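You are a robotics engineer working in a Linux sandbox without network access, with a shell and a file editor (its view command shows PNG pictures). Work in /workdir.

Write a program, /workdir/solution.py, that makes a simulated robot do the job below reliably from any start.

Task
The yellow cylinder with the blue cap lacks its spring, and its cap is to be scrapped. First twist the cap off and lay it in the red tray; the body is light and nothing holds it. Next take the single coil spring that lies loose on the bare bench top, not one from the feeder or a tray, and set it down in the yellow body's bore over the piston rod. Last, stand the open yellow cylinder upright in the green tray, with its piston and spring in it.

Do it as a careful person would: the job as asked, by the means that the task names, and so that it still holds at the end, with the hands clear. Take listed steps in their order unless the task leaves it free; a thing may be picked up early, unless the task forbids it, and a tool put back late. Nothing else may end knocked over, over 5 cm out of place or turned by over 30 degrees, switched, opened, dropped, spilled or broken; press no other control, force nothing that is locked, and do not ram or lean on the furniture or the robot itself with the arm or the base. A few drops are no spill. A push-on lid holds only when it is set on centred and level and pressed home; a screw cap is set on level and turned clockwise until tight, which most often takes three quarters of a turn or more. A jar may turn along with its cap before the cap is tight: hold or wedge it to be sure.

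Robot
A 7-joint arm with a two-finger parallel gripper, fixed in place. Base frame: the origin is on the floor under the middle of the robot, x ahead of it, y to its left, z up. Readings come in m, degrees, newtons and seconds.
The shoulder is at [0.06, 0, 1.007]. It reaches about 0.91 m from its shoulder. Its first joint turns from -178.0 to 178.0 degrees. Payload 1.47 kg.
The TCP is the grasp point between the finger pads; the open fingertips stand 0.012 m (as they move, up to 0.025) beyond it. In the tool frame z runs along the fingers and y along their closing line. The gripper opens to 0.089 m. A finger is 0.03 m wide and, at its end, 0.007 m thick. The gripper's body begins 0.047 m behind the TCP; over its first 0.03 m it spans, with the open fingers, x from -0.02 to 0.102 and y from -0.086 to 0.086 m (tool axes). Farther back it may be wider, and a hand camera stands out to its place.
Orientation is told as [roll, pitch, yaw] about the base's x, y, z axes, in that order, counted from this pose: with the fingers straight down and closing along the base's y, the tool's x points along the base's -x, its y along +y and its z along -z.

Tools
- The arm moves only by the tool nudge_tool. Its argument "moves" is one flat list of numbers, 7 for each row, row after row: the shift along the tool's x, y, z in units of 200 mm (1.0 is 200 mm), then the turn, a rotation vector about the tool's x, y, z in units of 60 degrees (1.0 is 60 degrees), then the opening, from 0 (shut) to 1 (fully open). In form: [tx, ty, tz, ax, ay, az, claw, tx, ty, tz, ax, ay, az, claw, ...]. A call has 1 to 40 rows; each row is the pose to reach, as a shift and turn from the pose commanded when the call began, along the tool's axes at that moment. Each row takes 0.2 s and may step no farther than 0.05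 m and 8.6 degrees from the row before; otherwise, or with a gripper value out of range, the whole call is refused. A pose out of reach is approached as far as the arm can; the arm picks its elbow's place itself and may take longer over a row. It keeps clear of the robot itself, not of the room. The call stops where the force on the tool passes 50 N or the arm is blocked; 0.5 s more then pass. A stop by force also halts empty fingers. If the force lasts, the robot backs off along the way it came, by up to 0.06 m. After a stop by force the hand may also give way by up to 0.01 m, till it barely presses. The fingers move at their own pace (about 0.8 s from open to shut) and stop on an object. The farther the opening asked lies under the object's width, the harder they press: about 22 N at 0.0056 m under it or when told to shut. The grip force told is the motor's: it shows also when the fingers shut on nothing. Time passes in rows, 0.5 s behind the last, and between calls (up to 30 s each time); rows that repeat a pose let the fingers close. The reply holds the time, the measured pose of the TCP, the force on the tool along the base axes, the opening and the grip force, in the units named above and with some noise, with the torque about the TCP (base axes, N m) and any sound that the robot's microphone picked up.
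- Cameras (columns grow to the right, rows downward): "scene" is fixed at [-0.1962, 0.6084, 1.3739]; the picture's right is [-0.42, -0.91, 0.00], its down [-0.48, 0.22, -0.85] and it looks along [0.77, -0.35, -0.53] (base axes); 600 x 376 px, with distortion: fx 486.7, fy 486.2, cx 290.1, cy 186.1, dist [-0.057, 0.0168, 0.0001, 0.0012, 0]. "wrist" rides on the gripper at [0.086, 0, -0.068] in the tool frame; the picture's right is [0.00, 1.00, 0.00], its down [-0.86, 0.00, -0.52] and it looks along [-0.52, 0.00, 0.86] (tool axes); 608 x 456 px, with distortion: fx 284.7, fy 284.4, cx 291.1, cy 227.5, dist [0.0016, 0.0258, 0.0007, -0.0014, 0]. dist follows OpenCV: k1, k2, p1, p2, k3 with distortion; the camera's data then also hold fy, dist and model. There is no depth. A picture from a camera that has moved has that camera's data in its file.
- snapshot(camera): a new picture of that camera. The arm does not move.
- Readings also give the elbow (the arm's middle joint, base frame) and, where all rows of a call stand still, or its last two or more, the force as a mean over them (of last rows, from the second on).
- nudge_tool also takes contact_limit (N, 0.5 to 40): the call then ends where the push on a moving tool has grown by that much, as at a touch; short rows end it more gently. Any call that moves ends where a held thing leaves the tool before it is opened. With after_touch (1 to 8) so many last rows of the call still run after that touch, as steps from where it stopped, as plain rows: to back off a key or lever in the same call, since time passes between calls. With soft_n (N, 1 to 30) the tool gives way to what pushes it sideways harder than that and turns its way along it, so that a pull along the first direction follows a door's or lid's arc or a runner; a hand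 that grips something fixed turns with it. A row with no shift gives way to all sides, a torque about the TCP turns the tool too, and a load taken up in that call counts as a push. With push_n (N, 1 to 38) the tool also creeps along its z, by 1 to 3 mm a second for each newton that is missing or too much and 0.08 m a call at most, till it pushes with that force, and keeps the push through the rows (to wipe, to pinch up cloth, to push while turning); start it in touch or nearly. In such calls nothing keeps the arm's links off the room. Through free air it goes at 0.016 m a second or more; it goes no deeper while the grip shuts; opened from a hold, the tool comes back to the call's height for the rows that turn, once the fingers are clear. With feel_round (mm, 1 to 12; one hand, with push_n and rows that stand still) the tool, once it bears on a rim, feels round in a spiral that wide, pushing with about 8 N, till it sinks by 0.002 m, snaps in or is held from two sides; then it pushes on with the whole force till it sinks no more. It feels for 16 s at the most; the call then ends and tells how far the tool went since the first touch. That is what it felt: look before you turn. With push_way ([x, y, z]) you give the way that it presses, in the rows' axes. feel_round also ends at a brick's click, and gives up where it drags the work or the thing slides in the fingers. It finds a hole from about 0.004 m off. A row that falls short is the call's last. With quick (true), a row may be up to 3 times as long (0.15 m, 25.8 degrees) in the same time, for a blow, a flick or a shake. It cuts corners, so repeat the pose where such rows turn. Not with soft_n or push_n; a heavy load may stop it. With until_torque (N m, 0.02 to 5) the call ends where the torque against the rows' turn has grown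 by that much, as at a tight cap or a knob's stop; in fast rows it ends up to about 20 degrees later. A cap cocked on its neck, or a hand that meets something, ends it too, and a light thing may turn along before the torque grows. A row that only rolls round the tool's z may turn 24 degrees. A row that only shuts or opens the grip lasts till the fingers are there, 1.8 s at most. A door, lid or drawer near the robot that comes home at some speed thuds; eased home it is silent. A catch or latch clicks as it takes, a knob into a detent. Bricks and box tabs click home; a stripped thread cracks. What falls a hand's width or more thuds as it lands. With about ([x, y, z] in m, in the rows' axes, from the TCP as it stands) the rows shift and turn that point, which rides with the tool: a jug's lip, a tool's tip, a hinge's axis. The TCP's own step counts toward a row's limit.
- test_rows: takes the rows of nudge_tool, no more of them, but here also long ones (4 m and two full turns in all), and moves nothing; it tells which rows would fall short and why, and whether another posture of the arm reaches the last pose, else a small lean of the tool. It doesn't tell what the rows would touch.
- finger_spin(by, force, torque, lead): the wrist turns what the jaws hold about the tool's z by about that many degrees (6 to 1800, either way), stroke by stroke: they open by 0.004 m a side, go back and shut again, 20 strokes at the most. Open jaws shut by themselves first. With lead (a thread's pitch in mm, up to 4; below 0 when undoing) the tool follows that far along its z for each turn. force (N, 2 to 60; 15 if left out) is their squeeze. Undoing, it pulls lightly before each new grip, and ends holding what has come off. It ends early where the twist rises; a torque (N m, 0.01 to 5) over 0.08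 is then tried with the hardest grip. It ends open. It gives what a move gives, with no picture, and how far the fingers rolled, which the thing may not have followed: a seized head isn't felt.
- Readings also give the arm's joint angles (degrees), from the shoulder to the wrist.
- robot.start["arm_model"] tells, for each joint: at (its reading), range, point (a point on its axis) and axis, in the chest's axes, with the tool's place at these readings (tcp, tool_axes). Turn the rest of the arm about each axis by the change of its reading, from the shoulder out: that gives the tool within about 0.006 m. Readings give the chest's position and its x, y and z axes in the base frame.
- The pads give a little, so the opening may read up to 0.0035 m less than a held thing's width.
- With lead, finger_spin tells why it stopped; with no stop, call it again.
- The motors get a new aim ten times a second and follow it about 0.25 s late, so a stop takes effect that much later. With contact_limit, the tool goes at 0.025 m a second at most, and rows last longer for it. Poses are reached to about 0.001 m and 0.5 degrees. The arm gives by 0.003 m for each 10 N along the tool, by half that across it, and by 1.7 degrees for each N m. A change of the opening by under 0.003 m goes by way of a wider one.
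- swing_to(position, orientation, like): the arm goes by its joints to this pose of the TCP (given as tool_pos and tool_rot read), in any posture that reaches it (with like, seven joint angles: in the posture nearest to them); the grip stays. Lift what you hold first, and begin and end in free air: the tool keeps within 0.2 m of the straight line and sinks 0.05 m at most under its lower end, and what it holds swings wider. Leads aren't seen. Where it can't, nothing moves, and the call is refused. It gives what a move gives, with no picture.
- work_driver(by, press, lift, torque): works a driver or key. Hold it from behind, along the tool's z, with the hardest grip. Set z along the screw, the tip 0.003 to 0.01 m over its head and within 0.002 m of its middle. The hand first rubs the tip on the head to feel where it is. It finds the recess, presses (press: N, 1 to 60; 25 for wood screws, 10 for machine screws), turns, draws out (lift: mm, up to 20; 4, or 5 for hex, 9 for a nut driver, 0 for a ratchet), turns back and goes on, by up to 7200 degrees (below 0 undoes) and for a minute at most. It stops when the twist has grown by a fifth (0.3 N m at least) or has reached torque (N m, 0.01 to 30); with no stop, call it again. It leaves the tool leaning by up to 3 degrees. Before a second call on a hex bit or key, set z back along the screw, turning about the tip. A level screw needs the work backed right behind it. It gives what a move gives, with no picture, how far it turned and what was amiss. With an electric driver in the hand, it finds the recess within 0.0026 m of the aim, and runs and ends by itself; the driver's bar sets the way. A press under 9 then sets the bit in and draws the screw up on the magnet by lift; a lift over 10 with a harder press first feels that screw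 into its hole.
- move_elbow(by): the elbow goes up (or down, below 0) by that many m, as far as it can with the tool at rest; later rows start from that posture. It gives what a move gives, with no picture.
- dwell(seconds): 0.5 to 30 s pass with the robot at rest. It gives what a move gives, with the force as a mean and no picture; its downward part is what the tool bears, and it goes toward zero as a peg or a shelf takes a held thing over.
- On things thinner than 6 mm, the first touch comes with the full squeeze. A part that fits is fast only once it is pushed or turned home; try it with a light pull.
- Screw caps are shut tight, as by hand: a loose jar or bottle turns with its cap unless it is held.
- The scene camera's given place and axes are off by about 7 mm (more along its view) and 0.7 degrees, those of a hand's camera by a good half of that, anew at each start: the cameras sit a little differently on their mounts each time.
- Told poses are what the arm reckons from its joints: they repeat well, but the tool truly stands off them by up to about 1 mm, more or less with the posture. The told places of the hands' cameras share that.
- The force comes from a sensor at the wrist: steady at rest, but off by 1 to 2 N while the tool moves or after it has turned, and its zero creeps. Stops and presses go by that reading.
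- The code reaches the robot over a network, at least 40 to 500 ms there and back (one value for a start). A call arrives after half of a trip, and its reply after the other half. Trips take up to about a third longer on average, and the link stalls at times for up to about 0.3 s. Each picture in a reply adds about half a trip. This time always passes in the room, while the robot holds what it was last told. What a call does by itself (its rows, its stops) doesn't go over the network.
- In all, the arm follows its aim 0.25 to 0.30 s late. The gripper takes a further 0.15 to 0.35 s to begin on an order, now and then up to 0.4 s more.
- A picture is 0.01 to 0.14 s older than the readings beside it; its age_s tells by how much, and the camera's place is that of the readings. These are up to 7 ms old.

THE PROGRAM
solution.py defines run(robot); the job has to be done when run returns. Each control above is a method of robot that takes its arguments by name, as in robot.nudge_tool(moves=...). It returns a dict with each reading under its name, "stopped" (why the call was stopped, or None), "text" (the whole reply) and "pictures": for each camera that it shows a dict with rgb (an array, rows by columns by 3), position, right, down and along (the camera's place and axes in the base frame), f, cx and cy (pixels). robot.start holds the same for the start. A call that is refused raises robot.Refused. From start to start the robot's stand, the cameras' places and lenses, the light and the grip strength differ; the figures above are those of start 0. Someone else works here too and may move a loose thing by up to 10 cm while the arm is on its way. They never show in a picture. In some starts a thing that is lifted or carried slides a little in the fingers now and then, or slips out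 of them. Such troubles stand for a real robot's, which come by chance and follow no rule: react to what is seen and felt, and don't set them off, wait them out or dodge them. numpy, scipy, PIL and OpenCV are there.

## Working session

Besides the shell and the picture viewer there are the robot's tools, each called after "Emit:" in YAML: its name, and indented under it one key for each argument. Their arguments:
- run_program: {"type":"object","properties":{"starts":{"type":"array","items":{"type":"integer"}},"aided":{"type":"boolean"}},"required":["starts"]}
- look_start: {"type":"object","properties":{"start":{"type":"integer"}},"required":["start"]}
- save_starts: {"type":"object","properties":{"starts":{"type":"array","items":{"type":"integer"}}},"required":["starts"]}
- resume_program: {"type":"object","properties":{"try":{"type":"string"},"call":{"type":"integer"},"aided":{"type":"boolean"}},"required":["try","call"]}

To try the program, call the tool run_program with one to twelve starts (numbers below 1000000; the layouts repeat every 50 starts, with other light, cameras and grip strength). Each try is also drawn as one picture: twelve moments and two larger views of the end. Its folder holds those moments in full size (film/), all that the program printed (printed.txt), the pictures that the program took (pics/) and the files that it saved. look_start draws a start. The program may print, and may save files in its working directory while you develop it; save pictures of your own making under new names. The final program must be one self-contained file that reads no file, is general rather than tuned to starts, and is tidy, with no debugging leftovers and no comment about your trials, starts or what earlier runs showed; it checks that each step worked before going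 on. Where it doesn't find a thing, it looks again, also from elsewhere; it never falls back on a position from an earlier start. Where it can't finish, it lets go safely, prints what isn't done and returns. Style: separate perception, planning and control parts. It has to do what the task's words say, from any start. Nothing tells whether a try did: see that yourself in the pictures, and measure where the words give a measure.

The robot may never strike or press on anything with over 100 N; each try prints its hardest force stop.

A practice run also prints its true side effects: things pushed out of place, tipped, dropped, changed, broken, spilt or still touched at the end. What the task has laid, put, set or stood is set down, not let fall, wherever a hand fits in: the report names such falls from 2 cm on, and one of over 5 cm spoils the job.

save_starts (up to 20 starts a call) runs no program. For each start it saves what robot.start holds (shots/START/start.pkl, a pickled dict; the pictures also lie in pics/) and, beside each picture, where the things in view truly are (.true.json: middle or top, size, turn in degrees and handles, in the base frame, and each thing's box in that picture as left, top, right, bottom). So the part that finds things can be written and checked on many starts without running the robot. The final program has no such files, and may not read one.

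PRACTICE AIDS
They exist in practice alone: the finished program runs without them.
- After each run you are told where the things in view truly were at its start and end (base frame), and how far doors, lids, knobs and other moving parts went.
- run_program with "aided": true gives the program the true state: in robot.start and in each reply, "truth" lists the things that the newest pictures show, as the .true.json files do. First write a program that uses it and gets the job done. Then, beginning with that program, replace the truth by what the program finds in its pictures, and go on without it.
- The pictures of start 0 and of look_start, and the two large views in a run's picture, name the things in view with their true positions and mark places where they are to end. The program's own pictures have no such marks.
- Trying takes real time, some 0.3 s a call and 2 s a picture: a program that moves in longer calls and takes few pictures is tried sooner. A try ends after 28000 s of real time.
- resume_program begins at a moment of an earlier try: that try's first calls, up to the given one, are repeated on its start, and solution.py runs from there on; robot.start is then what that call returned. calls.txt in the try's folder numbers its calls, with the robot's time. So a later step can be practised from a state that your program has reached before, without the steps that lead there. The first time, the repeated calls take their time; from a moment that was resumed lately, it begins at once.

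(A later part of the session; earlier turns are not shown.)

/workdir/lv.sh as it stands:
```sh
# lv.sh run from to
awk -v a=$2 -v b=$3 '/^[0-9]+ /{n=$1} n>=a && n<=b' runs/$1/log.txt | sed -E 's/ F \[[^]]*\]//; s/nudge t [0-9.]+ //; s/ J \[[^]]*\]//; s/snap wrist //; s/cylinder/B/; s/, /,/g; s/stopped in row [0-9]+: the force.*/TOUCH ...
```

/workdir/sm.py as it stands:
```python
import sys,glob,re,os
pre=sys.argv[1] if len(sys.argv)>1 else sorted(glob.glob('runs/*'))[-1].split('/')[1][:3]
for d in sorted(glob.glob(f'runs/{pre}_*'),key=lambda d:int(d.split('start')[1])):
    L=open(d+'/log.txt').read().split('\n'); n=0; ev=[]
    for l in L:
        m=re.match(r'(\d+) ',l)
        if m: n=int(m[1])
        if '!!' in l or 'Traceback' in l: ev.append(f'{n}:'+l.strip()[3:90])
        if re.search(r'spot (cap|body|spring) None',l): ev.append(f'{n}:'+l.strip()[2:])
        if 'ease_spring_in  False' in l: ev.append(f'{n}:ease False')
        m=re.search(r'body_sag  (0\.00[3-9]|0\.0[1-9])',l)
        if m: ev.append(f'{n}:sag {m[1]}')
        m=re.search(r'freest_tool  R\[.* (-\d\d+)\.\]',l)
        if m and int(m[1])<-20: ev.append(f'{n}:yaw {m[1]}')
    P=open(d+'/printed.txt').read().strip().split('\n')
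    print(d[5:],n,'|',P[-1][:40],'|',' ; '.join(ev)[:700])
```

Emit:
run_program:
  starts: [11,12,13,14,15,16,17,18,19,20,28,37]
  aided: true

```text
start 11: the program ran to its end; ended at 156 s after 134 calls; force stops 0; side effects: none; picture: runs/019_start11/film.png
truly, at the start (base frame, m): finished narrow-bore cylinder middle [0.488, 0.446, 0.802], turned -45.0 degrees; coil spring middle [0.516, 0.361, 0.798], turned -45.0 degrees; yellow finished cylinder bore top [0.488, 0.446, 0.793], turned -75.0 degrees; good tray top [0.629, 0.304, 0.793], turned -45.0 degrees; cylinder cap middle [0.488, 0.446, 0.814], turned -45.0 degrees; parts tray middle [0.382, 0.552, 0.802], turned -45.0 degrees; parts tray middle [0.629, 0.304, 0.802], turned -45.0 degrees
truly, at the end (base frame, m): finished narrow-bore cylinder middle [0.63, 0.304, 0.806], turned -56.0 degrees; coil spring middle [0.63, 0.303, 0.809], turned -52.0 degrees; yellow finished cylinder bore top [0.63, 0.304, 0.797], turned -86.0 degrees; good tray top [0.629, 0.304, 0.793], turned -45.0 degrees; narrow piston middle [0.631, 0.303, 0.808], turned -86.0 degrees; parts tray middle [0.629, 0.304, 0.802], turned -45.0 degrees; cap feed button middle [0.802, 0.386, 0.84], slid to -0.0 (shut 0.0, open 0.004); spring feed button middle [0.839, 0.349, 0.84], slid to -0.0 (shut 0.0, open 0.004); test button middle [0.876, 0.312, 0.84], slid to -0.0 (shut 0.0, open 0.004); belt switch middle [0.847, 0.43, 0.849], turned to 0.0 degrees (shut -50.0, open 50.0); air valve middle [0.892, 0.385, 0.849], turned to 90.0 degrees (shut 0.0, open 90.0); reset button middle [0.913, 0.275, 0.84], slid to -0.0 (shut 0.0, open 0.004); main switch middle [0.937, 0.34, 0.849], turned to 90.0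 degrees (shut 0.0, open 90.0); cylinder cap middle [0.42, 0.541, 0.799], turned -153.0 degrees; emergency stop middle [0.991, 0.28, 0.862], slid to 0.0 (shut 0.0, open 0.008); parts tray middle [0.382, 0.552, 0.802], turned -45.0 degrees
truly, parts that move: cap feed button slides from 0 (shut) to 4 (open) mm: -0 at the start, -0 to -0 on the way, -0 at the end; belt switch turns from -50 (shut) to 50 (open) degrees: 0 at the start, 0 to 0 on the way, 0 at the end; spring feed button slides from 0 (shut) to 4 (open) mm: -0 at the start, -0 to -0 on the way, -0 at the end; air valve turns from 0 (shut) to 90 (open) degrees: 90 at the start, 90 to 90 on the way, 90 at the end; test button slides from 0 (shut) to 4 (open) mm: -0 at the start, -0 to -0 on the way, -0 at the end; spring shuttle slides from 0 (shut) to 69 (open) mm: 0 at the start, 0 to 0 on the way, 0 at the end; reset button slides from 0 (shut) to 4 (open) mm: -0 at the start, -0 to -0 on the way, -0 at the end; main switch turns from 0 (shut) to 90 (open) degrees: 90 at the start, 90 to 90 on the way, 90 at the end
Trying again: the part slipped out of the fingers.
Done: the cap lies in the red tray, and the cylinder with its spring stands in the green tray.

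start 12: the program ran to its end; ended at 187 s after 146 calls; force stops 0; side effects: none; picture: runs/019_start12/film.png
truly, at the start (base frame, m): finished narrow-bore cylinder middle [0.417, 0.446, 0.802], turned -45.0 degrees; coil spring middle [0.445, 0.361, 0.798], turned -45.0 degrees; yellow finished cylinder bore top [0.417, 0.446, 0.793], turned -75.0 degrees; good tray top [0.558, 0.304, 0.793], turned -45.0 degrees; cylinder cap middle [0.417, 0.446, 0.814], turned -45.0 degrees; parts tray middle [0.558, 0.304, 0.802], turned -45.0 degrees; narrow piston middle [0.417, 0.446, 0.804], turned -75.0 degrees; parts tray middle [0.311, 0.552, 0.802], turned -45.0 degrees; cap feed button middle [0.732, 0.386, 0.84], slid to -0.0 (shut 0.0, open 0.004)
truly, at the end (base frame, m): finished narrow-bore cylinder middle [0.558, 0.303, 0.806], turned -54.0 degrees; coil spring middle [0.558, 0.303, 0.809], turned -52.0 degrees; yellow finished cylinder bore top [0.558, 0.303, 0.797], turned -84.0 degrees; good tray top [0.558, 0.304, 0.793], turned -45.0 degrees; narrow piston middle [0.558, 0.303, 0.808], turned -83.0 degrees; parts tray middle [0.558, 0.304, 0.802], turned -45.0 degrees; cap feed button middle [0.732, 0.386, 0.84], slid to -0.0 (shut 0.0, open 0.004); spring feed button middle [0.768, 0.349, 0.84], slid to -0.0 (shut 0.0, open 0.004); test button middle [0.805, 0.312, 0.84], slid to -0.0 (shut 0.0, open 0.004); belt switch middle [0.776, 0.43, 0.849], turned to 0.0 degrees (shut -50.0, open 50.0); air valve middle [0.822, 0.385, 0.849], turned to 90.0 degrees (shut 0.0, open 90.0); reset button middle [0.842, 0.275, 0.84], slid to -0.0 (shut 0.0, open 0.004); main switch middle [0.867, 0.34, 0.849], turned to 90.0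 degrees (shut 0.0, open 90.0); emergency stop middle [0.92, 0.28, 0.862], slid to 0.0 (shut 0.0, open 0.008); cylinder cap middle [0.311, 0.552, 0.799], turned 99.0 degrees; parts tray middle [0.311, 0.552, 0.802], turned -45.0 degrees
truly, parts that move: cap feed button slides from 0 (shut) to 4 (open) mm: -0 at the start, -0 to -0 on the way, -0 at the end; belt switch turns from -50 (shut) to 50 (open) degrees: 0 at the start, 0 to 0 on the way, 0 at the end; spring feed button slides from 0 (shut) to 4 (open) mm: -0 at the start, -0 to -0 on the way, -0 at the end; air valve turns from 0 (shut) to 90 (open) degrees: 90 at the start, 90 to 90 on the way, 90 at the end; test button slides from 0 (shut) to 4 (open) mm: -0 at the start, -0 to -0 on the way, -0 at the end; spring shuttle slides from 0 (shut) to 69 (open) mm: 0 at the start, 0 to 0 on the way, 0 at the end; main switch turns from 0 (shut) to 90 (open) degrees: 90 at the start, 90 to 90 on the way, 90 at the end; reset button slides from 0 (shut) to 4 (open) mm: -0 at the start, -0 to -0 on the way, -0 at the end
Trying again: the body has slid in the fingers.
Done: the cap lies in the red tray, and the cylinder with its spring stands in the green tray.

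start 13: the program ran to its end; ended at 173 s after 131 calls; force stops 0; side effects: none; picture: runs/019_start13/film.png
truly, at the start (base frame, m): finished narrow-bore cylinder middle [0.523, 0.41, 0.802], turned -45.0 degrees; coil spring middle [0.551, 0.325, 0.798], turned -45.0 degrees; yellow finished cylinder bore top [0.523, 0.41, 0.793], turned -75.0 degrees; good tray top [0.665, 0.269, 0.793], turned -45.0 degrees
truly, at the end (base frame, m): finished narrow-bore cylinder middle [0.664, 0.268, 0.806], turned -56.0 degrees; coil spring middle [0.664, 0.268, 0.809], turned -55.0 degrees; yellow finished cylinder bore top [0.664, 0.268, 0.797], turned -86.0 degrees; good tray top [0.665, 0.269, 0.793], turned -45.0 degrees; narrow piston middle [0.664, 0.268, 0.808], turned -86.0 degrees; parts tray middle [0.665, 0.269, 0.802], turned -45.0 degrees; cap feed button middle [0.838, 0.35, 0.84], slid to -0.0 (shut 0.0, open 0.004); belt switch middle [0.882, 0.395, 0.849], turned to 0.0 degrees (shut -50.0, open 50.0); air valve middle [0.928, 0.35, 0.849], turned to 90.0 degrees (shut 0.0, open 90.0); reset button middle [0.948, 0.24, 0.84], slid to -0.0 (shut 0.0, open 0.004); emergency stop middle [1.026, 0.244, 0.862], slid to 0.0 (shut 0.0, open 0.008); cylinder cap middle [0.417, 0.517, 0.799], turned 94.0 degrees; parts tray middle [0.417, 0.516, 0.802], turned -45.0 degrees; tester guard lid middle [1.056, 0.392, 0.849], turned to -0.0 degrees (shut 0.0, open 100.0); wide-bore cylinder body middle [1.06, 0.138, 0.806], turned -45.0 degrees
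truly, parts that move: spring feed button slides from 0 (shut) to 4 (open) mm: -0 at the start, -0 to -0 on the way, -0 at the end; air valve turns from 0 (shut) to 90 (open) degrees: 90 at the start, 90 to 90 on the way, 90 at the end; cap feed button slides from 0 (shut) to 4 (open) mm: -0 at the start, -0 to -0 on the way, -0 at the end; belt switch turns from -50 (shut) to 50 (open) degrees: 0 at the start, 0 to 0 on the way, 0 at the end; test button slides from 0 (shut) to 4 (open) mm: -0 at the start, -0 to -0 on the way, -0 at the end; reset button slides from 0 (shut) to 4 (open) mm: -0 at the start, -0 to -0 on the way, -0 at the end; main switch turns from 0 (shut) to 90 (open) degrees: 90 at the start, 90 to 90 on the way, 90 at the end; spring shuttle slides from 0 (shut) to 69 (open) mm: 0 at the start, 0 to 0 on the way, 0 at the end
Done: the cap lies in the red tray, and the cylinder with its spring stands in the green tray.

start 14: the program ran to its end; ended at 202 s after 136 calls; force stops 0; side effects: none; picture: runs/019_start14/film.png
truly, at the start (base frame, m): finished narrow-bore cylinder middle [0.452, 0.481, 0.802], turned -45.0 degrees; coil spring middle [0.481, 0.396, 0.798], turned -45.0 degrees; yellow finished cylinder bore top [0.452, 0.481, 0.793], turned -75.0 degrees; good tray top [0.594, 0.34, 0.793], turned -45.0 degrees; parts tray middle [0.346, 0.587, 0.802], turned -45.0 degrees; cylinder cap middle [0.452, 0.481, 0.814], turned -45.0 degrees
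truly, at the end (base frame, m): finished narrow-bore cylinder middle [0.594, 0.338, 0.806], turned -55.0 degrees; coil spring middle [0.594, 0.338, 0.809], turned -54.0 degrees; yellow finished cylinder bore top [0.594, 0.338, 0.797], turned -85.0 degrees; good tray top [0.594, 0.34, 0.793], turned -45.0 degrees; narrow piston middle [0.594, 0.339, 0.808], turned -85.0 degrees; parts tray middle [0.594, 0.34, 0.802], turned -45.0 degrees; cap feed button middle [0.767, 0.421, 0.84], slid to -0.0 (shut 0.0, open 0.004); spring feed button middle [0.804, 0.384, 0.84], slid to -0.0 (shut 0.0, open 0.004); test button middle [0.841, 0.348, 0.84], slid to -0.0 (shut 0.0, open 0.004); belt switch middle [0.812, 0.466, 0.849], turned to 0.0 degrees (shut -50.0, open 50.0); reset button middle [0.877, 0.311, 0.84], slid to -0.0 (shut 0.0, open 0.004); main switch middle [0.902, 0.375, 0.849], turned to 90.0 degrees (shut 0.0, open 90.0); cylinder cap middle [0.347, 0.588, 0.799], turned 100.0 degrees; parts tray middle [0.346, 0.587, 0.802], turned -45.0 degrees; wide-bore cylinder body middle [0.989, 0.209, 0.806], turned -45.0 degrees
truly, parts that move: cap feed button slides from 0 (shut) to 4 (open) mm: -0 at the start, -0 to -0 on the way, -0 at the end; spring feed button slides from 0 (shut) to 4 (open) mm: -0 at the start, -0 to -0 on the way, -0 at the end; test button slides from 0 (shut) to 4 (open) mm: -0 at the start, -0 to -0 on the way, -0 at the end; belt switch turns from -50 (shut) to 50 (open) degrees: 0 at the start, 0 to 0 on the way, 0 at the end; air valve turns from 0 (shut) to 90 (open) degrees: 90 at the start, 90 to 90 on the way, 90 at the end; spring shuttle slides from 0 (shut) to 69 (open) mm: 0 at the start, 0 to 0 on the way, 0 at the end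; main switch turns from 0 (shut) to 90 (open) degrees: 90 at the start, 90 to 90 on the way, 90 at the end; reset button slides from 0 (shut) to 4 (open) mm: -0 at the start, -0 to -0 on the way, -0 at the end
Done: the cap lies in the red tray, and the cylinder with its spring stands in the green tray.

start 15: the program ran to its end; ended at 216 s after 141 calls; force stops 0; side effects: none; picture: runs/019_start15/film.png
truly, at the start (base frame, m): finished narrow-bore cylinder middle [0.523, 0.481, 0.802], turned -45.0 degrees; coil spring middle [0.551, 0.396, 0.798], turned -45.0 degrees; yellow finished cylinder bore top [0.523, 0.481, 0.793], turned -75.0 degrees; good tray top [0.665, 0.34, 0.793], turned -45.0 degrees; parts tray middle [0.417, 0.587, 0.802], turned -45.0 degrees
truly, at the end (base frame, m): finished narrow-bore cylinder middle [0.665, 0.339, 0.806], turned -54.0 degrees; coil spring middle [0.666, 0.339, 0.809], turned -50.0 degrees; yellow finished cylinder bore top [0.665, 0.339, 0.797], turned -84.0 degrees; good tray top [0.665, 0.34, 0.793], turned -45.0 degrees; narrow piston middle [0.666, 0.339, 0.808], turned -84.0 degrees; parts tray middle [0.665, 0.34, 0.802], turned -45.0 degrees; cap feed button middle [0.838, 0.421, 0.84], slid to -0.0 (shut 0.0, open 0.004); spring feed button middle [0.875, 0.384, 0.84], slid to -0.0 (shut 0.0, open 0.004); test button middle [0.911, 0.348, 0.84], slid to -0.0 (shut 0.0, open 0.004); belt switch middle [0.882, 0.466, 0.849], turned to 0.0 degrees (shut -50.0, open 50.0); air valve middle [0.928, 0.42, 0.849], turned to 90.0 degrees (shut 0.0, open 90.0); reset button middle [0.948, 0.311, 0.84], slid to -0.0 (shut 0.0, open 0.004); main switch middle [0.973, 0.375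, 0.849], turned to 90.0 degrees (shut 0.0, open 90.0); emergency stop middle [1.026, 0.315, 0.862], slid to 0.0 (shut 0.0, open 0.008); cylinder cap middle [0.416, 0.588, 0.799], turned 95.0 degrees; parts tray middle [0.417, 0.587, 0.802], turned -45.0 degrees
truly, parts that move: cap feed button slides from 0 (shut) to 4 (open) mm: -0 at the start, -0 to -0 on the way, -0 at the end; belt switch turns from -50 (shut) to 50 (open) degrees: 0 at the start, 0 to 0 on the way, 0 at the end; spring feed button slides from 0 (shut) to 4 (open) mm: -0 at the start, -0 to -0 on the way, -0 at the end; air valve turns from 0 (shut) to 90 (open) degrees: 90 at the start, 90 to 90 on the way, 90 at the end; test button slides from 0 (shut) to 4 (open) mm: -0 at the start, -0 to -0 on the way, -0 at the end; spring shuttle slides from 0 (shut) to 69 (open) mm: 0 at the start, 0 to 0 on the way, 0 at the end; main switch turns from 0 (shut) to 90 (open) degrees: 90 at the start, 90 to 90 on the way, 90 at the end; reset button slides from 0 (shut) to 4 (open) mm: -0 at the start, -0 to -0 on the way, -0 at the end
Done: the cap lies in the red tray, and the cylinder with its spring stands in the green tray.

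start 16: the program ran to its end; ended at 160 s after 148 calls; force stops 0; side effects: none; picture: runs/019_start16/film.png
truly, at the start (base frame, m): finished narrow-bore cylinder middle [0.452, 0.41, 0.802], turned -45.0 degrees; coil spring middle [0.481, 0.325, 0.798], turned -45.0 degrees; yellow finished cylinder bore top [0.452, 0.41, 0.793], turned -75.0 degrees; good tray top [0.594, 0.269, 0.793], turned -45.0 degrees; parts tray middle [0.346, 0.516, 0.802], turned -45.0 degrees; cylinder cap middle [0.452, 0.41, 0.814], turned -45.0 degrees
truly, at the end (base frame, m): finished narrow-bore cylinder middle [0.595, 0.267, 0.806], turned -57.0 degrees; coil spring middle [0.595, 0.267, 0.809], turned -55.0 degrees; yellow finished cylinder bore top [0.595, 0.267, 0.797], turned -87.0 degrees; good tray top [0.594, 0.269, 0.793], turned -45.0 degrees; narrow piston middle [0.596, 0.267, 0.808], turned -87.0 degrees; parts tray middle [0.594, 0.269, 0.802], turned -45.0 degrees; cap feed button middle [0.767, 0.35, 0.84], slid to -0.0 (shut 0.0, open 0.004); spring feed button middle [0.804, 0.314, 0.84], slid to -0.0 (shut 0.0, open 0.004); test button middle [0.841, 0.277, 0.84], slid to -0.0 (shut 0.0, open 0.004); belt switch middle [0.812, 0.395, 0.849], turned to 0.0 degrees (shut -50.0, open 50.0); air valve middle [0.857, 0.35, 0.849], turned to 90.0 degrees (shut 0.0, open 90.0); reset button middle [0.877, 0.24, 0.84], slid to -0.0 (shut 0.0, open 0.004); main switch middle [0.902, 0.304, 0.849], turned to 90.0 degrees (shut 0.0, open 90.0); emergency stop middle [0.955, 0.244, 0.862], slid to 0.0 (shut 0.0, open 0.008); cylinder cap middle [0.347, 0.518, 0.799], turned 100.0 degrees; parts tray middle [0.346, 0.516, 0.802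], turned -45.0 degrees
truly, parts that move: cap feed button slides from 0 (shut) to 4 (open) mm: -0 at the start, -0 to -0 on the way, -0 at the end; belt switch turns from -50 (shut) to 50 (open) degrees: 0 at the start, 0 to 0 on the way, 0 at the end; spring feed button slides from 0 (shut) to 4 (open) mm: -0 at the start, -0 to -0 on the way, -0 at the end; air valve turns from 0 (shut) to 90 (open) degrees: 90 at the start, 90 to 90 on the way, 90 at the end; test button slides from 0 (shut) to 4 (open) mm: -0 at the start, -0 to -0 on the way, -0 at the end; spring shuttle slides from 0 (shut) to 69 (open) mm: 0 at the start, 0 to 0 on the way, 0 at the end; reset button slides from 0 (shut) to 4 (open) mm: -0 at the start, -0 to -0 on the way, -0 at the end; main switch turns from 0 (shut) to 90 (open) degrees: 90 at the start, 90 to 90 on the way, 90 at the end
Done: the cap lies in the red tray, and the cylinder with its spring stands in the green tray.

start 17: the program ran to its end; ended at 197 s after 133 calls; force stops 0; side effects: none; picture: runs/019_start17/film.png
truly, at the start (base frame, m): finished narrow-bore cylinder middle [0.488, 0.446, 0.802], turned -45.0 degrees; coil spring middle [0.516, 0.361, 0.798], turned -45.0 degrees; yellow finished cylinder bore top [0.488, 0.446, 0.793], turned -75.0 degrees; good tray top [0.629, 0.304, 0.793], turned -45.0 degrees; cylinder cap middle [0.488, 0.446, 0.814], turned -45.0 degrees; parts tray middle [0.629, 0.304, 0.802], turned -45.0 degrees; narrow piston middle [0.488, 0.446, 0.804], turned -75.0 degrees; parts tray middle [0.382, 0.552, 0.802], turned -45.0 degrees; cap feed button middle [0.802, 0.386, 0.84], slid to -0.0 (shut 0.0, open 0.004)
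truly, at the end (base frame, m): finished narrow-bore cylinder middle [0.629, 0.305, 0.806], turned -55.0 degrees; coil spring middle [0.629, 0.305, 0.809], turned -51.0 degrees; yellow finished cylinder bore top [0.629, 0.305, 0.797], turned -85.0 degrees; good tray top [0.629, 0.304, 0.793], turned -45.0 degrees; narrow piston middle [0.629, 0.306, 0.808], turned -86.0 degrees; parts tray middle [0.629, 0.304, 0.802], turned -45.0 degrees; cap feed button middle [0.802, 0.386, 0.84], slid to -0.0 (shut 0.0, open 0.004); spring feed button middle [0.839, 0.349, 0.84], slid to -0.0 (shut 0.0, open 0.004); test button middle [0.876, 0.312, 0.84], slid to -0.0 (shut 0.0, open 0.004); belt switch middle [0.847, 0.43, 0.849], turned to 0.0 degrees (shut -50.0, open 50.0); air valve middle [0.892, 0.385, 0.849], turned to 90.0 degrees (shut 0.0, open 90.0); reset button middle [0.913, 0.275, 0.84], slid to -0.0 (shut 0.0, open 0.004); main switch middle [0.937, 0.34, 0.849], turned to 90.0 degrees (shut 0.0, open 90.0); emergency stop middle [0.991, 0.28, 0.862], slid to 0.0 (shut 0.0, open 0.008); cylinder cap middle [0.381, 0.554, 0.799], turned 97.0 degrees; parts tray middle [0.382, 0.552, 0.802], turned -45.0 degrees
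truly, parts that move: cap feed button slides from 0 (shut) to 4 (open) mm: -0 at the start, -0 to -0 on the way, -0 at the end; belt switch turns from -50 (shut) to 50 (open) degrees: 0 at the start, 0 to 0 on the way, 0 at the end; spring feed button slides from 0 (shut) to 4 (open) mm: -0 at the start, -0 to -0 on the way, -0 at the end; air valve turns from 0 (shut) to 90 (open) degrees: 90 at the start, 90 to 90 on the way, 90 at the end; test button slides from 0 (shut) to 4 (open) mm: -0 at the start, -0 to -0 on the way, -0 at the end; spring shuttle slides from 0 (shut) to 69 (open) mm: 0 at the start, 0 to 0 on the way, 0 at the end; reset button slides from 0 (shut) to 4 (open) mm: -0 at the start, -0 to -0 on the way, -0 at the end; main switch turns from 0 (shut) to 90 (open) degrees: 90 at the start, 90 to 90 on the way, 90 at the end
Done: the cap lies in the red tray, and the cylinder with its spring stands in the green tray.

start 18: the program ran to its end; ended at 162 s after 129 calls; force stops 0; side effects: none; picture: runs/019_start18/film.png
truly, at the start (base frame, m): finished narrow-bore cylinder middle [0.417, 0.446, 0.802], turned -45.0 degrees; coil spring middle [0.445, 0.361, 0.798], turned -45.0 degrees; yellow finished cylinder bore top [0.417, 0.446, 0.793], turned -75.0 degrees; good tray top [0.558, 0.304, 0.793], turned -45.0 degrees; parts tray middle [0.311, 0.552, 0.802], turned -45.0 degrees
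truly, at the end (base frame, m): finished narrow-bore cylinder middle [0.559, 0.305, 0.806], turned -55.0 degrees; coil spring middle [0.559, 0.305, 0.809], turned -55.0 degrees; yellow finished cylinder bore top [0.559, 0.305, 0.797], turned -85.0 degrees; good tray top [0.558, 0.304, 0.793], turned -45.0 degrees; narrow piston middle [0.559, 0.304, 0.808], turned -85.0 degrees; parts tray middle [0.558, 0.304, 0.802], turned -45.0 degrees; cap feed button middle [0.732, 0.386, 0.84], slid to -0.0 (shut 0.0, open 0.004); spring feed button middle [0.768, 0.349, 0.84], slid to -0.0 (shut 0.0, open 0.004); test button middle [0.805, 0.312, 0.84], slid to -0.0 (shut 0.0, open 0.004); belt switch middle [0.776, 0.43, 0.849], turned to 0.0 degrees (shut -50.0, open 50.0); air valve middle [0.822, 0.385, 0.849], turned to 90.0 degrees (shut 0.0, open 90.0); reset button middle [0.842, 0.275, 0.84], slid to -0.0 (shut 0.0, open 0.004); main switch middle [0.867, 0.34, 0.849], turned to 90.0 degrees (shut 0.0, open 90.0); cylinder cap middle [0.312, 0.554, 0.799], turned 99.0 degrees; parts tray middle [0.311, 0.552, 0.802], turned -45.0 degrees; wide-bore cylinder body middle [0.954, 0.173, 0.806], turned -45.0 degrees
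truly, parts that move: cap feed button slides from 0 (shut) to 4 (open) mm: -0 at the start, -0 to -0 on the way, -0 at the end; belt switch turns from -50 (shut) to 50 (open) degrees: 0 at the start, 0 to 0 on the way, 0 at the end; spring feed button slides from 0 (shut) to 4 (open) mm: -0 at the start, -0 to -0 on the way, -0 at the end; air valve turns from 0 (shut) to 90 (open) degrees: 90 at the start, 90 to 90 on the way, 90 at the end; test button slides from 0 (shut) to 4 (open) mm: -0 at the start, -0 to -0 on the way, -0 at the end; spring shuttle slides from 0 (shut) to 69 (open) mm: 0 at the start, 0 to 0 on the way, 0 at the end; reset button slides from 0 (shut) to 4 (open) mm: -0 at the start, -0 to -0 on the way, -0 at the end; tester guard lid turns from 0 (shut) to 100 (open) degrees: -0 at the start, -0 to -0 on the way, -0 at the end
Done: the cap lies in the red tray, and the cylinder with its spring stands in the green tray.

start 19: the program ran to its end; ended at 162 s after 128 calls; force stops 0; side effects: none; picture: runs/019_start19/film.png
truly, at the start (base frame, m): finished narrow-bore cylinder middle [0.523, 0.41, 0.802], turned -45.0 degrees; coil spring middle [0.551, 0.325, 0.798], turned -45.0 degrees; yellow finished cylinder bore top [0.523, 0.41, 0.793], turned -75.0 degrees; good tray top [0.665, 0.269, 0.793], turned -45.0 degrees; parts tray middle [0.417, 0.516, 0.802], turned -45.0 degrees; cylinder cap middle [0.523, 0.41, 0.814], turned -45.0 degrees
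truly, at the end (base frame, m): finished narrow-bore cylinder middle [0.666, 0.269, 0.806], turned -55.0 degrees; coil spring middle [0.666, 0.269, 0.809], turned -54.0 degrees; yellow finished cylinder bore top [0.666, 0.269, 0.797], turned -85.0 degrees; good tray top [0.665, 0.269, 0.793], turned -45.0 degrees; narrow piston middle [0.665, 0.268, 0.808], turned -84.0 degrees; parts tray middle [0.665, 0.269, 0.802], turned -45.0 degrees; cap feed button middle [0.838, 0.35, 0.84], slid to -0.0 (shut 0.0, open 0.004); spring feed button middle [0.875, 0.314, 0.84], slid to -0.0 (shut 0.0, open 0.004); test button middle [0.911, 0.277, 0.84], slid to -0.0 (shut 0.0, open 0.004); belt switch middle [0.882, 0.395, 0.849], turned to 0.0 degrees (shut -50.0, open 50.0); air valve middle [0.928, 0.35, 0.849], turned to 90.0 degrees (shut 0.0, open 90.0); reset button middle [0.948, 0.24, 0.84], slid to -0.0 (shut 0.0, open 0.004); emergency stop middle [1.026, 0.244, 0.862], slid to 0.0 (shut 0.0, open 0.008); cylinder cap middle [0.416, 0.517, 0.799], turned 99.0 degrees; parts tray middle [0.417, 0.516, 0.802], turned -45.0 degrees; tester guard lid middle [1.056, 0.392, 0.849], turned to -0.0 degrees (shut 0.0, open 100.0)
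truly, parts that move: cap feed button slides from 0 (shut) to 4 (open) mm: -0 at the start, -0 to -0 on the way, -0 at the end; belt switch turns from -50 (shut) to 50 (open) degrees: 0 at the start, 0 to 0 on the way, 0 at the end; spring feed button slides from 0 (shut) to 4 (open) mm: -0 at the start, -0 to -0 on the way, -0 at the end; air valve turns from 0 (shut) to 90 (open) degrees: 90 at the start, 90 to 90 on the way, 90 at the end; test button slides from 0 (shut) to 4 (open) mm: -0 at the start, -0 to -0 on the way, -0 at the end; spring shuttle slides from 0 (shut) to 69 (open) mm: 0 at the start, 0 to 0 on the way, 0 at the end; reset button slides from 0 (shut) to 4 (open) mm: -0 at the start, -0 to -0 on the way, -0 at the end; tester guard lid turns from 0 (shut) to 100 (open) degrees: -0 at the start, -0 to -0 on the way, -0 at the end
Done: the cap lies in the red tray, and the cylinder with its spring stands in the green tray.

start 20: the program ran to its end; ended at 149 s after 130 calls; force stops 0; side effects: none; picture: runs/019_start20/film.png
truly, at the start (base frame, m): finished narrow-bore cylinder middle [0.452, 0.481, 0.802], turned -45.0 degrees; coil spring middle [0.481, 0.396, 0.798], turned -45.0 degrees; yellow finished cylinder bore top [0.452, 0.481, 0.793], turned -75.0 degrees; good tray top [0.594, 0.34, 0.793], turned -45.0 degrees; cylinder cap middle [0.452, 0.481, 0.814], turned -45.0 degrees; parts tray middle [0.594, 0.34, 0.802], turned -45.0 degrees; narrow piston middle [0.452, 0.481, 0.804], turned -75.0 degrees; parts tray middle [0.346, 0.587, 0.802], turned -45.0 degrees; cap feed button middle [0.767, 0.421, 0.84], slid to -0.0 (shut 0.0, open 0.004); spring feed button middle [0.804, 0.384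, 0.84], slid to -0.0 (shut 0.0, open 0.004); test button middle [0.841, 0.348, 0.84], slid to -0.0 (shut 0.0, open 0.004); belt switch middle [0.812, 0.466, 0.849], turned to 0.0 degrees (shut -50.0, open 50.0)
truly, at the end (base frame, m): finished narrow-bore cylinder middle [0.593, 0.339, 0.806], turned -54.0 degrees; coil spring middle [0.593, 0.34, 0.809], turned -54.0 degrees; yellow finished cylinder bore top [0.593, 0.339, 0.797], turned -84.0 degrees; good tray top [0.594, 0.34, 0.793], turned -45.0 degrees; narrow piston middle [0.594, 0.34, 0.808], turned -84.0 degrees; parts tray middle [0.594, 0.34, 0.802], turned -45.0 degrees; cap feed button middle [0.767, 0.421, 0.84], slid to -0.0 (shut 0.0, open 0.004); spring feed button middle [0.804, 0.384, 0.84], slid to -0.0 (shut 0.0, open 0.004); test button middle [0.841, 0.348, 0.84], slid to -0.0 (shut 0.0, open 0.004); belt switch middle [0.812, 0.466, 0.849], turned to 0.0 degrees (shut -50.0, open 50.0); air valve middle [0.857, 0.42, 0.849], turned to 90.0 degrees (shut 0.0, open 90.0); reset button middle [0.877, 0.311, 0.84], slid to -0.0 (shut 0.0, open 0.004); main switch middle [0.902, 0.375, 0.849], turned to 90.0 degrees (shut 0.0, open 90.0); emergency stop middle [0.955, 0.315, 0.862], slid to 0.0 (shut 0.0, open 0.008); cylinder cap middle [0.348, 0.589, 0.799], turned 99.0 degrees; parts tray middle [0.346, 0.587, 0.802], turned -45.0 degrees
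truly, parts that move: cap feed button slides from 0 (shut) to 4 (open) mm: -0 at the start, -0 to -0 on the way, -0 at the end; spring feed button slides from 0 (shut) to 4 (open) mm: -0 at the start, -0 to -0 on the way, -0 at the end; test button slides from 0 (shut) to 4 (open) mm: -0 at the start, -0 to -0 on the way, -0 at the end; belt switch turns from -50 (shut) to 50 (open) degrees: 0 at the start, 0 to 0 on the way, 0 at the end; air valve turns from 0 (shut) to 90 (open) degrees: 90 at the start, 90 to 90 on the way, 90 at the end; spring shuttle slides from 0 (shut) to 69 (open) mm: 0 at the start, 0 to 0 on the way, 0 at the end; reset button slides from 0 (shut) to 4 (open) mm: -0 at the start, -0 to -0 on the way, -0 at the end; main switch turns from 0 (shut) to 90 (open) degrees: 90 at the start, 90 to 90 on the way, 90 at the end
Done: the cap lies in the red tray, and the cylinder with its spring stands in the green tray.

start 28: the program ran to its end; ended at 158 s after 137 calls; force stops 0; side effects: none; picture: runs/019_start28/film.png
truly, at the start (base frame, m): finished narrow-bore cylinder middle [0.452, 0.41, 0.802], turned -45.0 degrees; coil spring middle [0.481, 0.325, 0.798], turned -45.0 degrees; yellow finished cylinder bore top [0.452, 0.41, 0.793], turned -75.0 degrees; good tray top [0.594, 0.269, 0.793], turned -45.0 degrees; parts tray middle [0.594, 0.269, 0.802], turned -45.0 degrees
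truly, at the end (base frame, m): finished narrow-bore cylinder middle [0.594, 0.268, 0.806], turned -57.0 degrees; coil spring middle [0.594, 0.268, 0.809], turned -52.0 degrees; yellow finished cylinder bore top [0.594, 0.268, 0.797], turned -87.0 degrees; good tray top [0.594, 0.269, 0.793], turned -45.0 degrees; narrow piston middle [0.594, 0.268, 0.808], turned -87.0 degrees; parts tray middle [0.594, 0.269, 0.802], turned -45.0 degrees; cap feed button middle [0.767, 0.35, 0.84], slid to -0.0 (shut 0.0, open 0.004); spring feed button middle [0.804, 0.314, 0.84], slid to -0.0 (shut 0.0, open 0.004); test button middle [0.841, 0.277, 0.84], slid to -0.0 (shut 0.0, open 0.004); belt switch middle [0.812, 0.395, 0.849], turned to 0.0 degrees (shut -50.0, open 50.0); air valve middle [0.857, 0.35, 0.849], turned to 90.0 degrees (shut 0.0, open 90.0); reset button middle [0.877, 0.24, 0.84], slid to -0.0 (shut 0.0, open 0.004); emergency stop middle [0.955, 0.244, 0.862], slid to 0.0 (shut 0.0, open 0.008); cylinder cap middle [0.347, 0.518, 0.799], turned 100.0 degrees; parts tray middle [0.346, 0.516, 0.802], turned -45.0 degrees; tester guard lid middle [0.985, 0.392, 0.849], turned to -0.0 degrees (shut 0.0, open 100.0)
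truly, parts that move: cap feed button slides from 0 (shut) to 4 (open) mm: -0 at the start, -0 to -0 on the way, -0 at the end; belt switch turns from -50 (shut) to 50 (open) degrees: 0 at the start, 0 to 0 on the way, 0 at the end; spring feed button slides from 0 (shut) to 4 (open) mm: -0 at the start, -0 to -0 on the way, -0 at the end; air valve turns from 0 (shut) to 90 (open) degrees: 90 at the start, 90 to 90 on the way, 90 at the end; test button slides from 0 (shut) to 4 (open) mm: -0 at the start, -0 to -0 on the way, -0 at the end; spring shuttle slides from 0 (shut) to 69 (open) mm: 0 at the start, 0 to 0 on the way, 0 at the end; reset button slides from 0 (shut) to 4 (open) mm: -0 at the start, -0 to -0 on the way, -0 at the end; emergency stop slides from 0 (shut) to 8 (open) mm: 0 at the start, 0 to 0 on the way, 0 at the end
Done: the cap lies in the red tray, and the cylinder with its spring stands in the green tray.

start 37: the program ran to its end; ended at 170 s after 135 calls; force stops 0; side effects: none; picture: runs/019_start37/film.png
truly, at the start (base frame, m): finished narrow-bore cylinder middle [0.452, 0.41, 0.802], turned -45.0 degrees; coil spring middle [0.481, 0.325, 0.798], turned -45.0 degrees; yellow finished cylinder bore top [0.452, 0.41, 0.793], turned -75.0 degrees; good tray top [0.594, 0.269, 0.793], turned -45.0 degrees; parts tray middle [0.594, 0.269, 0.802], turned -45.0 degrees
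truly, at the end (base frame, m): finished narrow-bore cylinder middle [0.594, 0.269, 0.806], turned -55.0 degrees; coil spring middle [0.595, 0.269, 0.809], turned -53.0 degrees; yellow finished cylinder bore top [0.594, 0.269, 0.797], turned -85.0 degrees; good tray top [0.594, 0.269, 0.793], turned -45.0 degrees; narrow piston middle [0.594, 0.269, 0.808], turned -85.0 degrees; parts tray middle [0.594, 0.269, 0.802], turned -45.0 degrees; cap feed button middle [0.767, 0.35, 0.84], slid to -0.0 (shut 0.0, open 0.004); spring feed button middle [0.804, 0.314, 0.84], slid to -0.0 (shut 0.0, open 0.004); test button middle [0.841, 0.277, 0.84], slid to -0.0 (shut 0.0, open 0.004); belt switch middle [0.812, 0.395, 0.849], turned to 0.0 degrees (shut -50.0, open 50.0); air valve middle [0.857, 0.35, 0.849], turned to 90.0 degrees (shut 0.0, open 90.0); reset button middle [0.877, 0.24, 0.84], slid to -0.0 (shut 0.0, open 0.004); main switch middle [0.902, 0.304, 0.849], turned to 90.0 degrees (shut 0.0, open 90.0); emergency stop middle [0.955, 0.244, 0.862], slid to 0.0 (shut 0.0, open 0.008); cylinder cap middle [0.346, 0.518, 0.799], turned 98.0 degrees; parts tray middle [0.346, 0.516, 0.802], turned -45.0 degrees
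truly, parts that move: cap feed button slides from 0 (shut) to 4 (open) mm: -0 at the start, -0 to -0 on the way, -0 at the end; belt switch turns from -50 (shut) to 50 (open) degrees: 0 at the start, 0 to 0 on the way, 0 at the end; spring feed button slides from 0 (shut) to 4 (open) mm: -0 at the start, -0 to -0 on the way, -0 at the end; air valve turns from 0 (shut) to 90 (open) degrees: 90 at the start, 90 to 90 on the way, 90 at the end; test button slides from 0 (shut) to 4 (open) mm: -0 at the start, -0 to -0 on the way, -0 at the end; spring shuttle slides from 0 (shut) to 69 (open) mm: 0 at the start, 0 to 0 on the way, 0 at the end; reset button slides from 0 (shut) to 4 (open) mm: -0 at the start, -0 to -0 on the way, -0 at the end; main switch turns from 0 (shut) to 90 (open) degrees: 90 at the start, 90 to 90 on the way, 90 at the end
Done: the cap lies in the red tray, and the cylinder with its spring stands in the green tray.
```

```bash
cd /workdir && python3 sm.py 019 && n=$(awk '/^[0-9]+ /{n=$1} /!! /{print n; exit}' runs/019_start11/log.txt) && ./lv.sh 019_start11 $((n-8)) $((n+5)) && n=$(awk '/^[0-9]+ /{n=$1} /!! /{print n; exit}' runs/019_start12/log.txt) && ./lv.sh 019_start12 $((n-7)) $((n+7))
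```

```text
019_start11 134 | Done: the cap lies in the red tray, and  | 53:scrap_cap Setback('the part slipped out of the fingers') ; 64:spot spring None
019_start12 146 | Done: the cap lies in the red tray, and  | 111:sag 0.008 ; 111:deliver_body Setback('the body has slid in the fingers') ; 133:sag 0.005
019_start13 131 | Done: the cap lies in the red tray, and  | 
019_start14 136 | Done: the cap lies in the red tray, and  | 
019_start15 141 | Done: the cap lies in the red tray, and  | 
019_start16 148 | Done: the cap lies in the red tray, and  | 93:ease False
019_start17 133 | Done: the cap lies in the red tray, and  | 
019_start18 129 | Done: the cap lies in the red tray, and  | 
019_start19 128 | Done: the cap lies in the red tray, and  | 
019_start20 130 | Done: the cap lies in the red tray, and  | 
019_start28 137 | Done: the cap lies in the red tray, and  | 
019_start37 135 | Done: the cap lies in the red tray, and  | 
45 [0.4894,0.4474,0.8387] [-0.1,-0.1,1.4] w 0.0396 g 27.5   
46 [0.4895,0.447,0.8513] [-0.1,-0.1,1.4] w 0.0396 g 28.1   
47  B[0.489,0.447,0.802]t0 cap[0.488,0.447,0.827]t0 spring[0.516,0.361,0.798]t0
   > body_sag  -0.0019
   > body_stands_at  True
48 [0.4891,0.4468,0.8599] [0.0,-0.1,1.4] w 0.0396 g 27.6   
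49 [0.4603,0.4753,0.858] [-0.1,0.0,5.1] w 0.0396 g 28.0   
50  B[0.489,0.447,0.802]t0 cap[0.459,0.476,0.834]t0 spring[0.516,0.361,0.798]t0
   > spot red tray Thing([0.3978 0.5446 0.7905],[0.398 0.545 0.789 0.12  0.086])
51 [0.3977,0.545,0.86] [-0.1,-0.1,12.9] w 0.0396 g 27.5   
52  B[0.489,0.447,0.802]t0 cap[0.397,0.563,0.812]t53 spring[0.516,0.361,0.798]t0
   > spot red tray Thing([0.3818 0.5529 0.7905],[0.382 0.553 0.789 0.108 0.119])
53 [0.3974,0.545,0.86] [0.0,0.0,13.0] w 0.0248 g 0.0  stopped in row 1: the held thing left the tool; the commanded pose is  
   !! scrap_cap Setback('the part slipped out of the fingers')
54 [0.3973,0.5448,0.8724] [0.0,0.0,12.9] w 0.0248 g 0.2   
55 [0.3818,0.5529,0.9483] [0.1,-0.1,14.7] w 0.0248 g 0.0   
56  B[0.489,0.447,0.802]t0 cap[0.42,0.541,0.799]t0 spring[0.516,0.361,0.798]t0
   > spot red tray Thing([0.3821 0.5526 0.7905],[0.382 0.553 0.789 0.108 0.119])
   > cap_is_scrapped  True
57 [0.4894,0.4466,0.9466] [0.1,0.1,1.4] w 0.0248 g 0.1   
58  B[0.489,0.447,0.802]t0 cap[0.42,0.541,0.799]t0 spring[0.516,0.361,0.798]t0
   > spot body Thing([0.4887 0.4474 0.7905],0.2000)
104  B[0.42,0.444,0.802]t0 cap[0.311,0.552,0.799]t0 spring[0.42,0.444,0.805]t0
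   > body_sag  -0.0014
   > body_stands_at  True
105 [0.4209,0.444,0.8199] [0.3,0.3,6.0] w 0.04 g 23.2   
106 [0.4209,0.444,0.8199] [0.3,0.3,6.0] w 0.04 g 23.0   
107 [0.4214,0.4441,0.8594] [0.3,0.3,6.0] w 0.04 g 22.9   
108 [0.4809,0.3829,0.8604] [0.0,0.0,-2.8] w 0.0396 g 23.9   
109  B[0.481,0.382,0.838]t1 cap[0.311,0.552,0.799]t0 spring[0.481,0.382,0.841]t1
   > body_sag  0.0025
   > spot green tray None
110 [0.5591,0.3039,0.862] [-0.1,0.0,-13.8] w 0.0396 g 23.5   
111  B[0.559,0.303,0.835]t0 cap[0.311,0.552,0.799]t0 spring[0.559,0.303,0.838]t0
   > body_sag  0.0085
   !! deliver_body Setback('the body has slid in the fingers')
112 [0.4217,0.4436,0.8625] [-0.1,-0.1,5.8] w 0.0396 g 23.3   
113 [0.421,0.4441,0.8335] [-0.1,0.0,5.8] w 0.0396 g 23.6 {'contact_limit': 2.0} TOUCH
114 [0.4211,0.4441,0.8335] [-0.1,0.0,5.8] w 0.0508 g 0.0   
115 [0.4211,0.4436,0.8734] [-0.1,-0.1,5.8] w 0.0508 g 0.0   
116 [0.5585,0.3044,0.9463] [0.0,0.2,-13.4] w 0.0508 g 0.0   
117  B[0.42,0.444,0.802]t0 cap[0.311,0.552,0.799]t0 spring[0.42,0.443,0.805]t0
   > spot green tray Thing([0.5589 0.3037 0.7908],[0.559 0.304 0.785 0.109 0.118])
   > body_is_delivered  False
118 [0.5587,0.3043,0.9467] [0.1,0.0,-13.5] w 0.052 g 0.0   
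```

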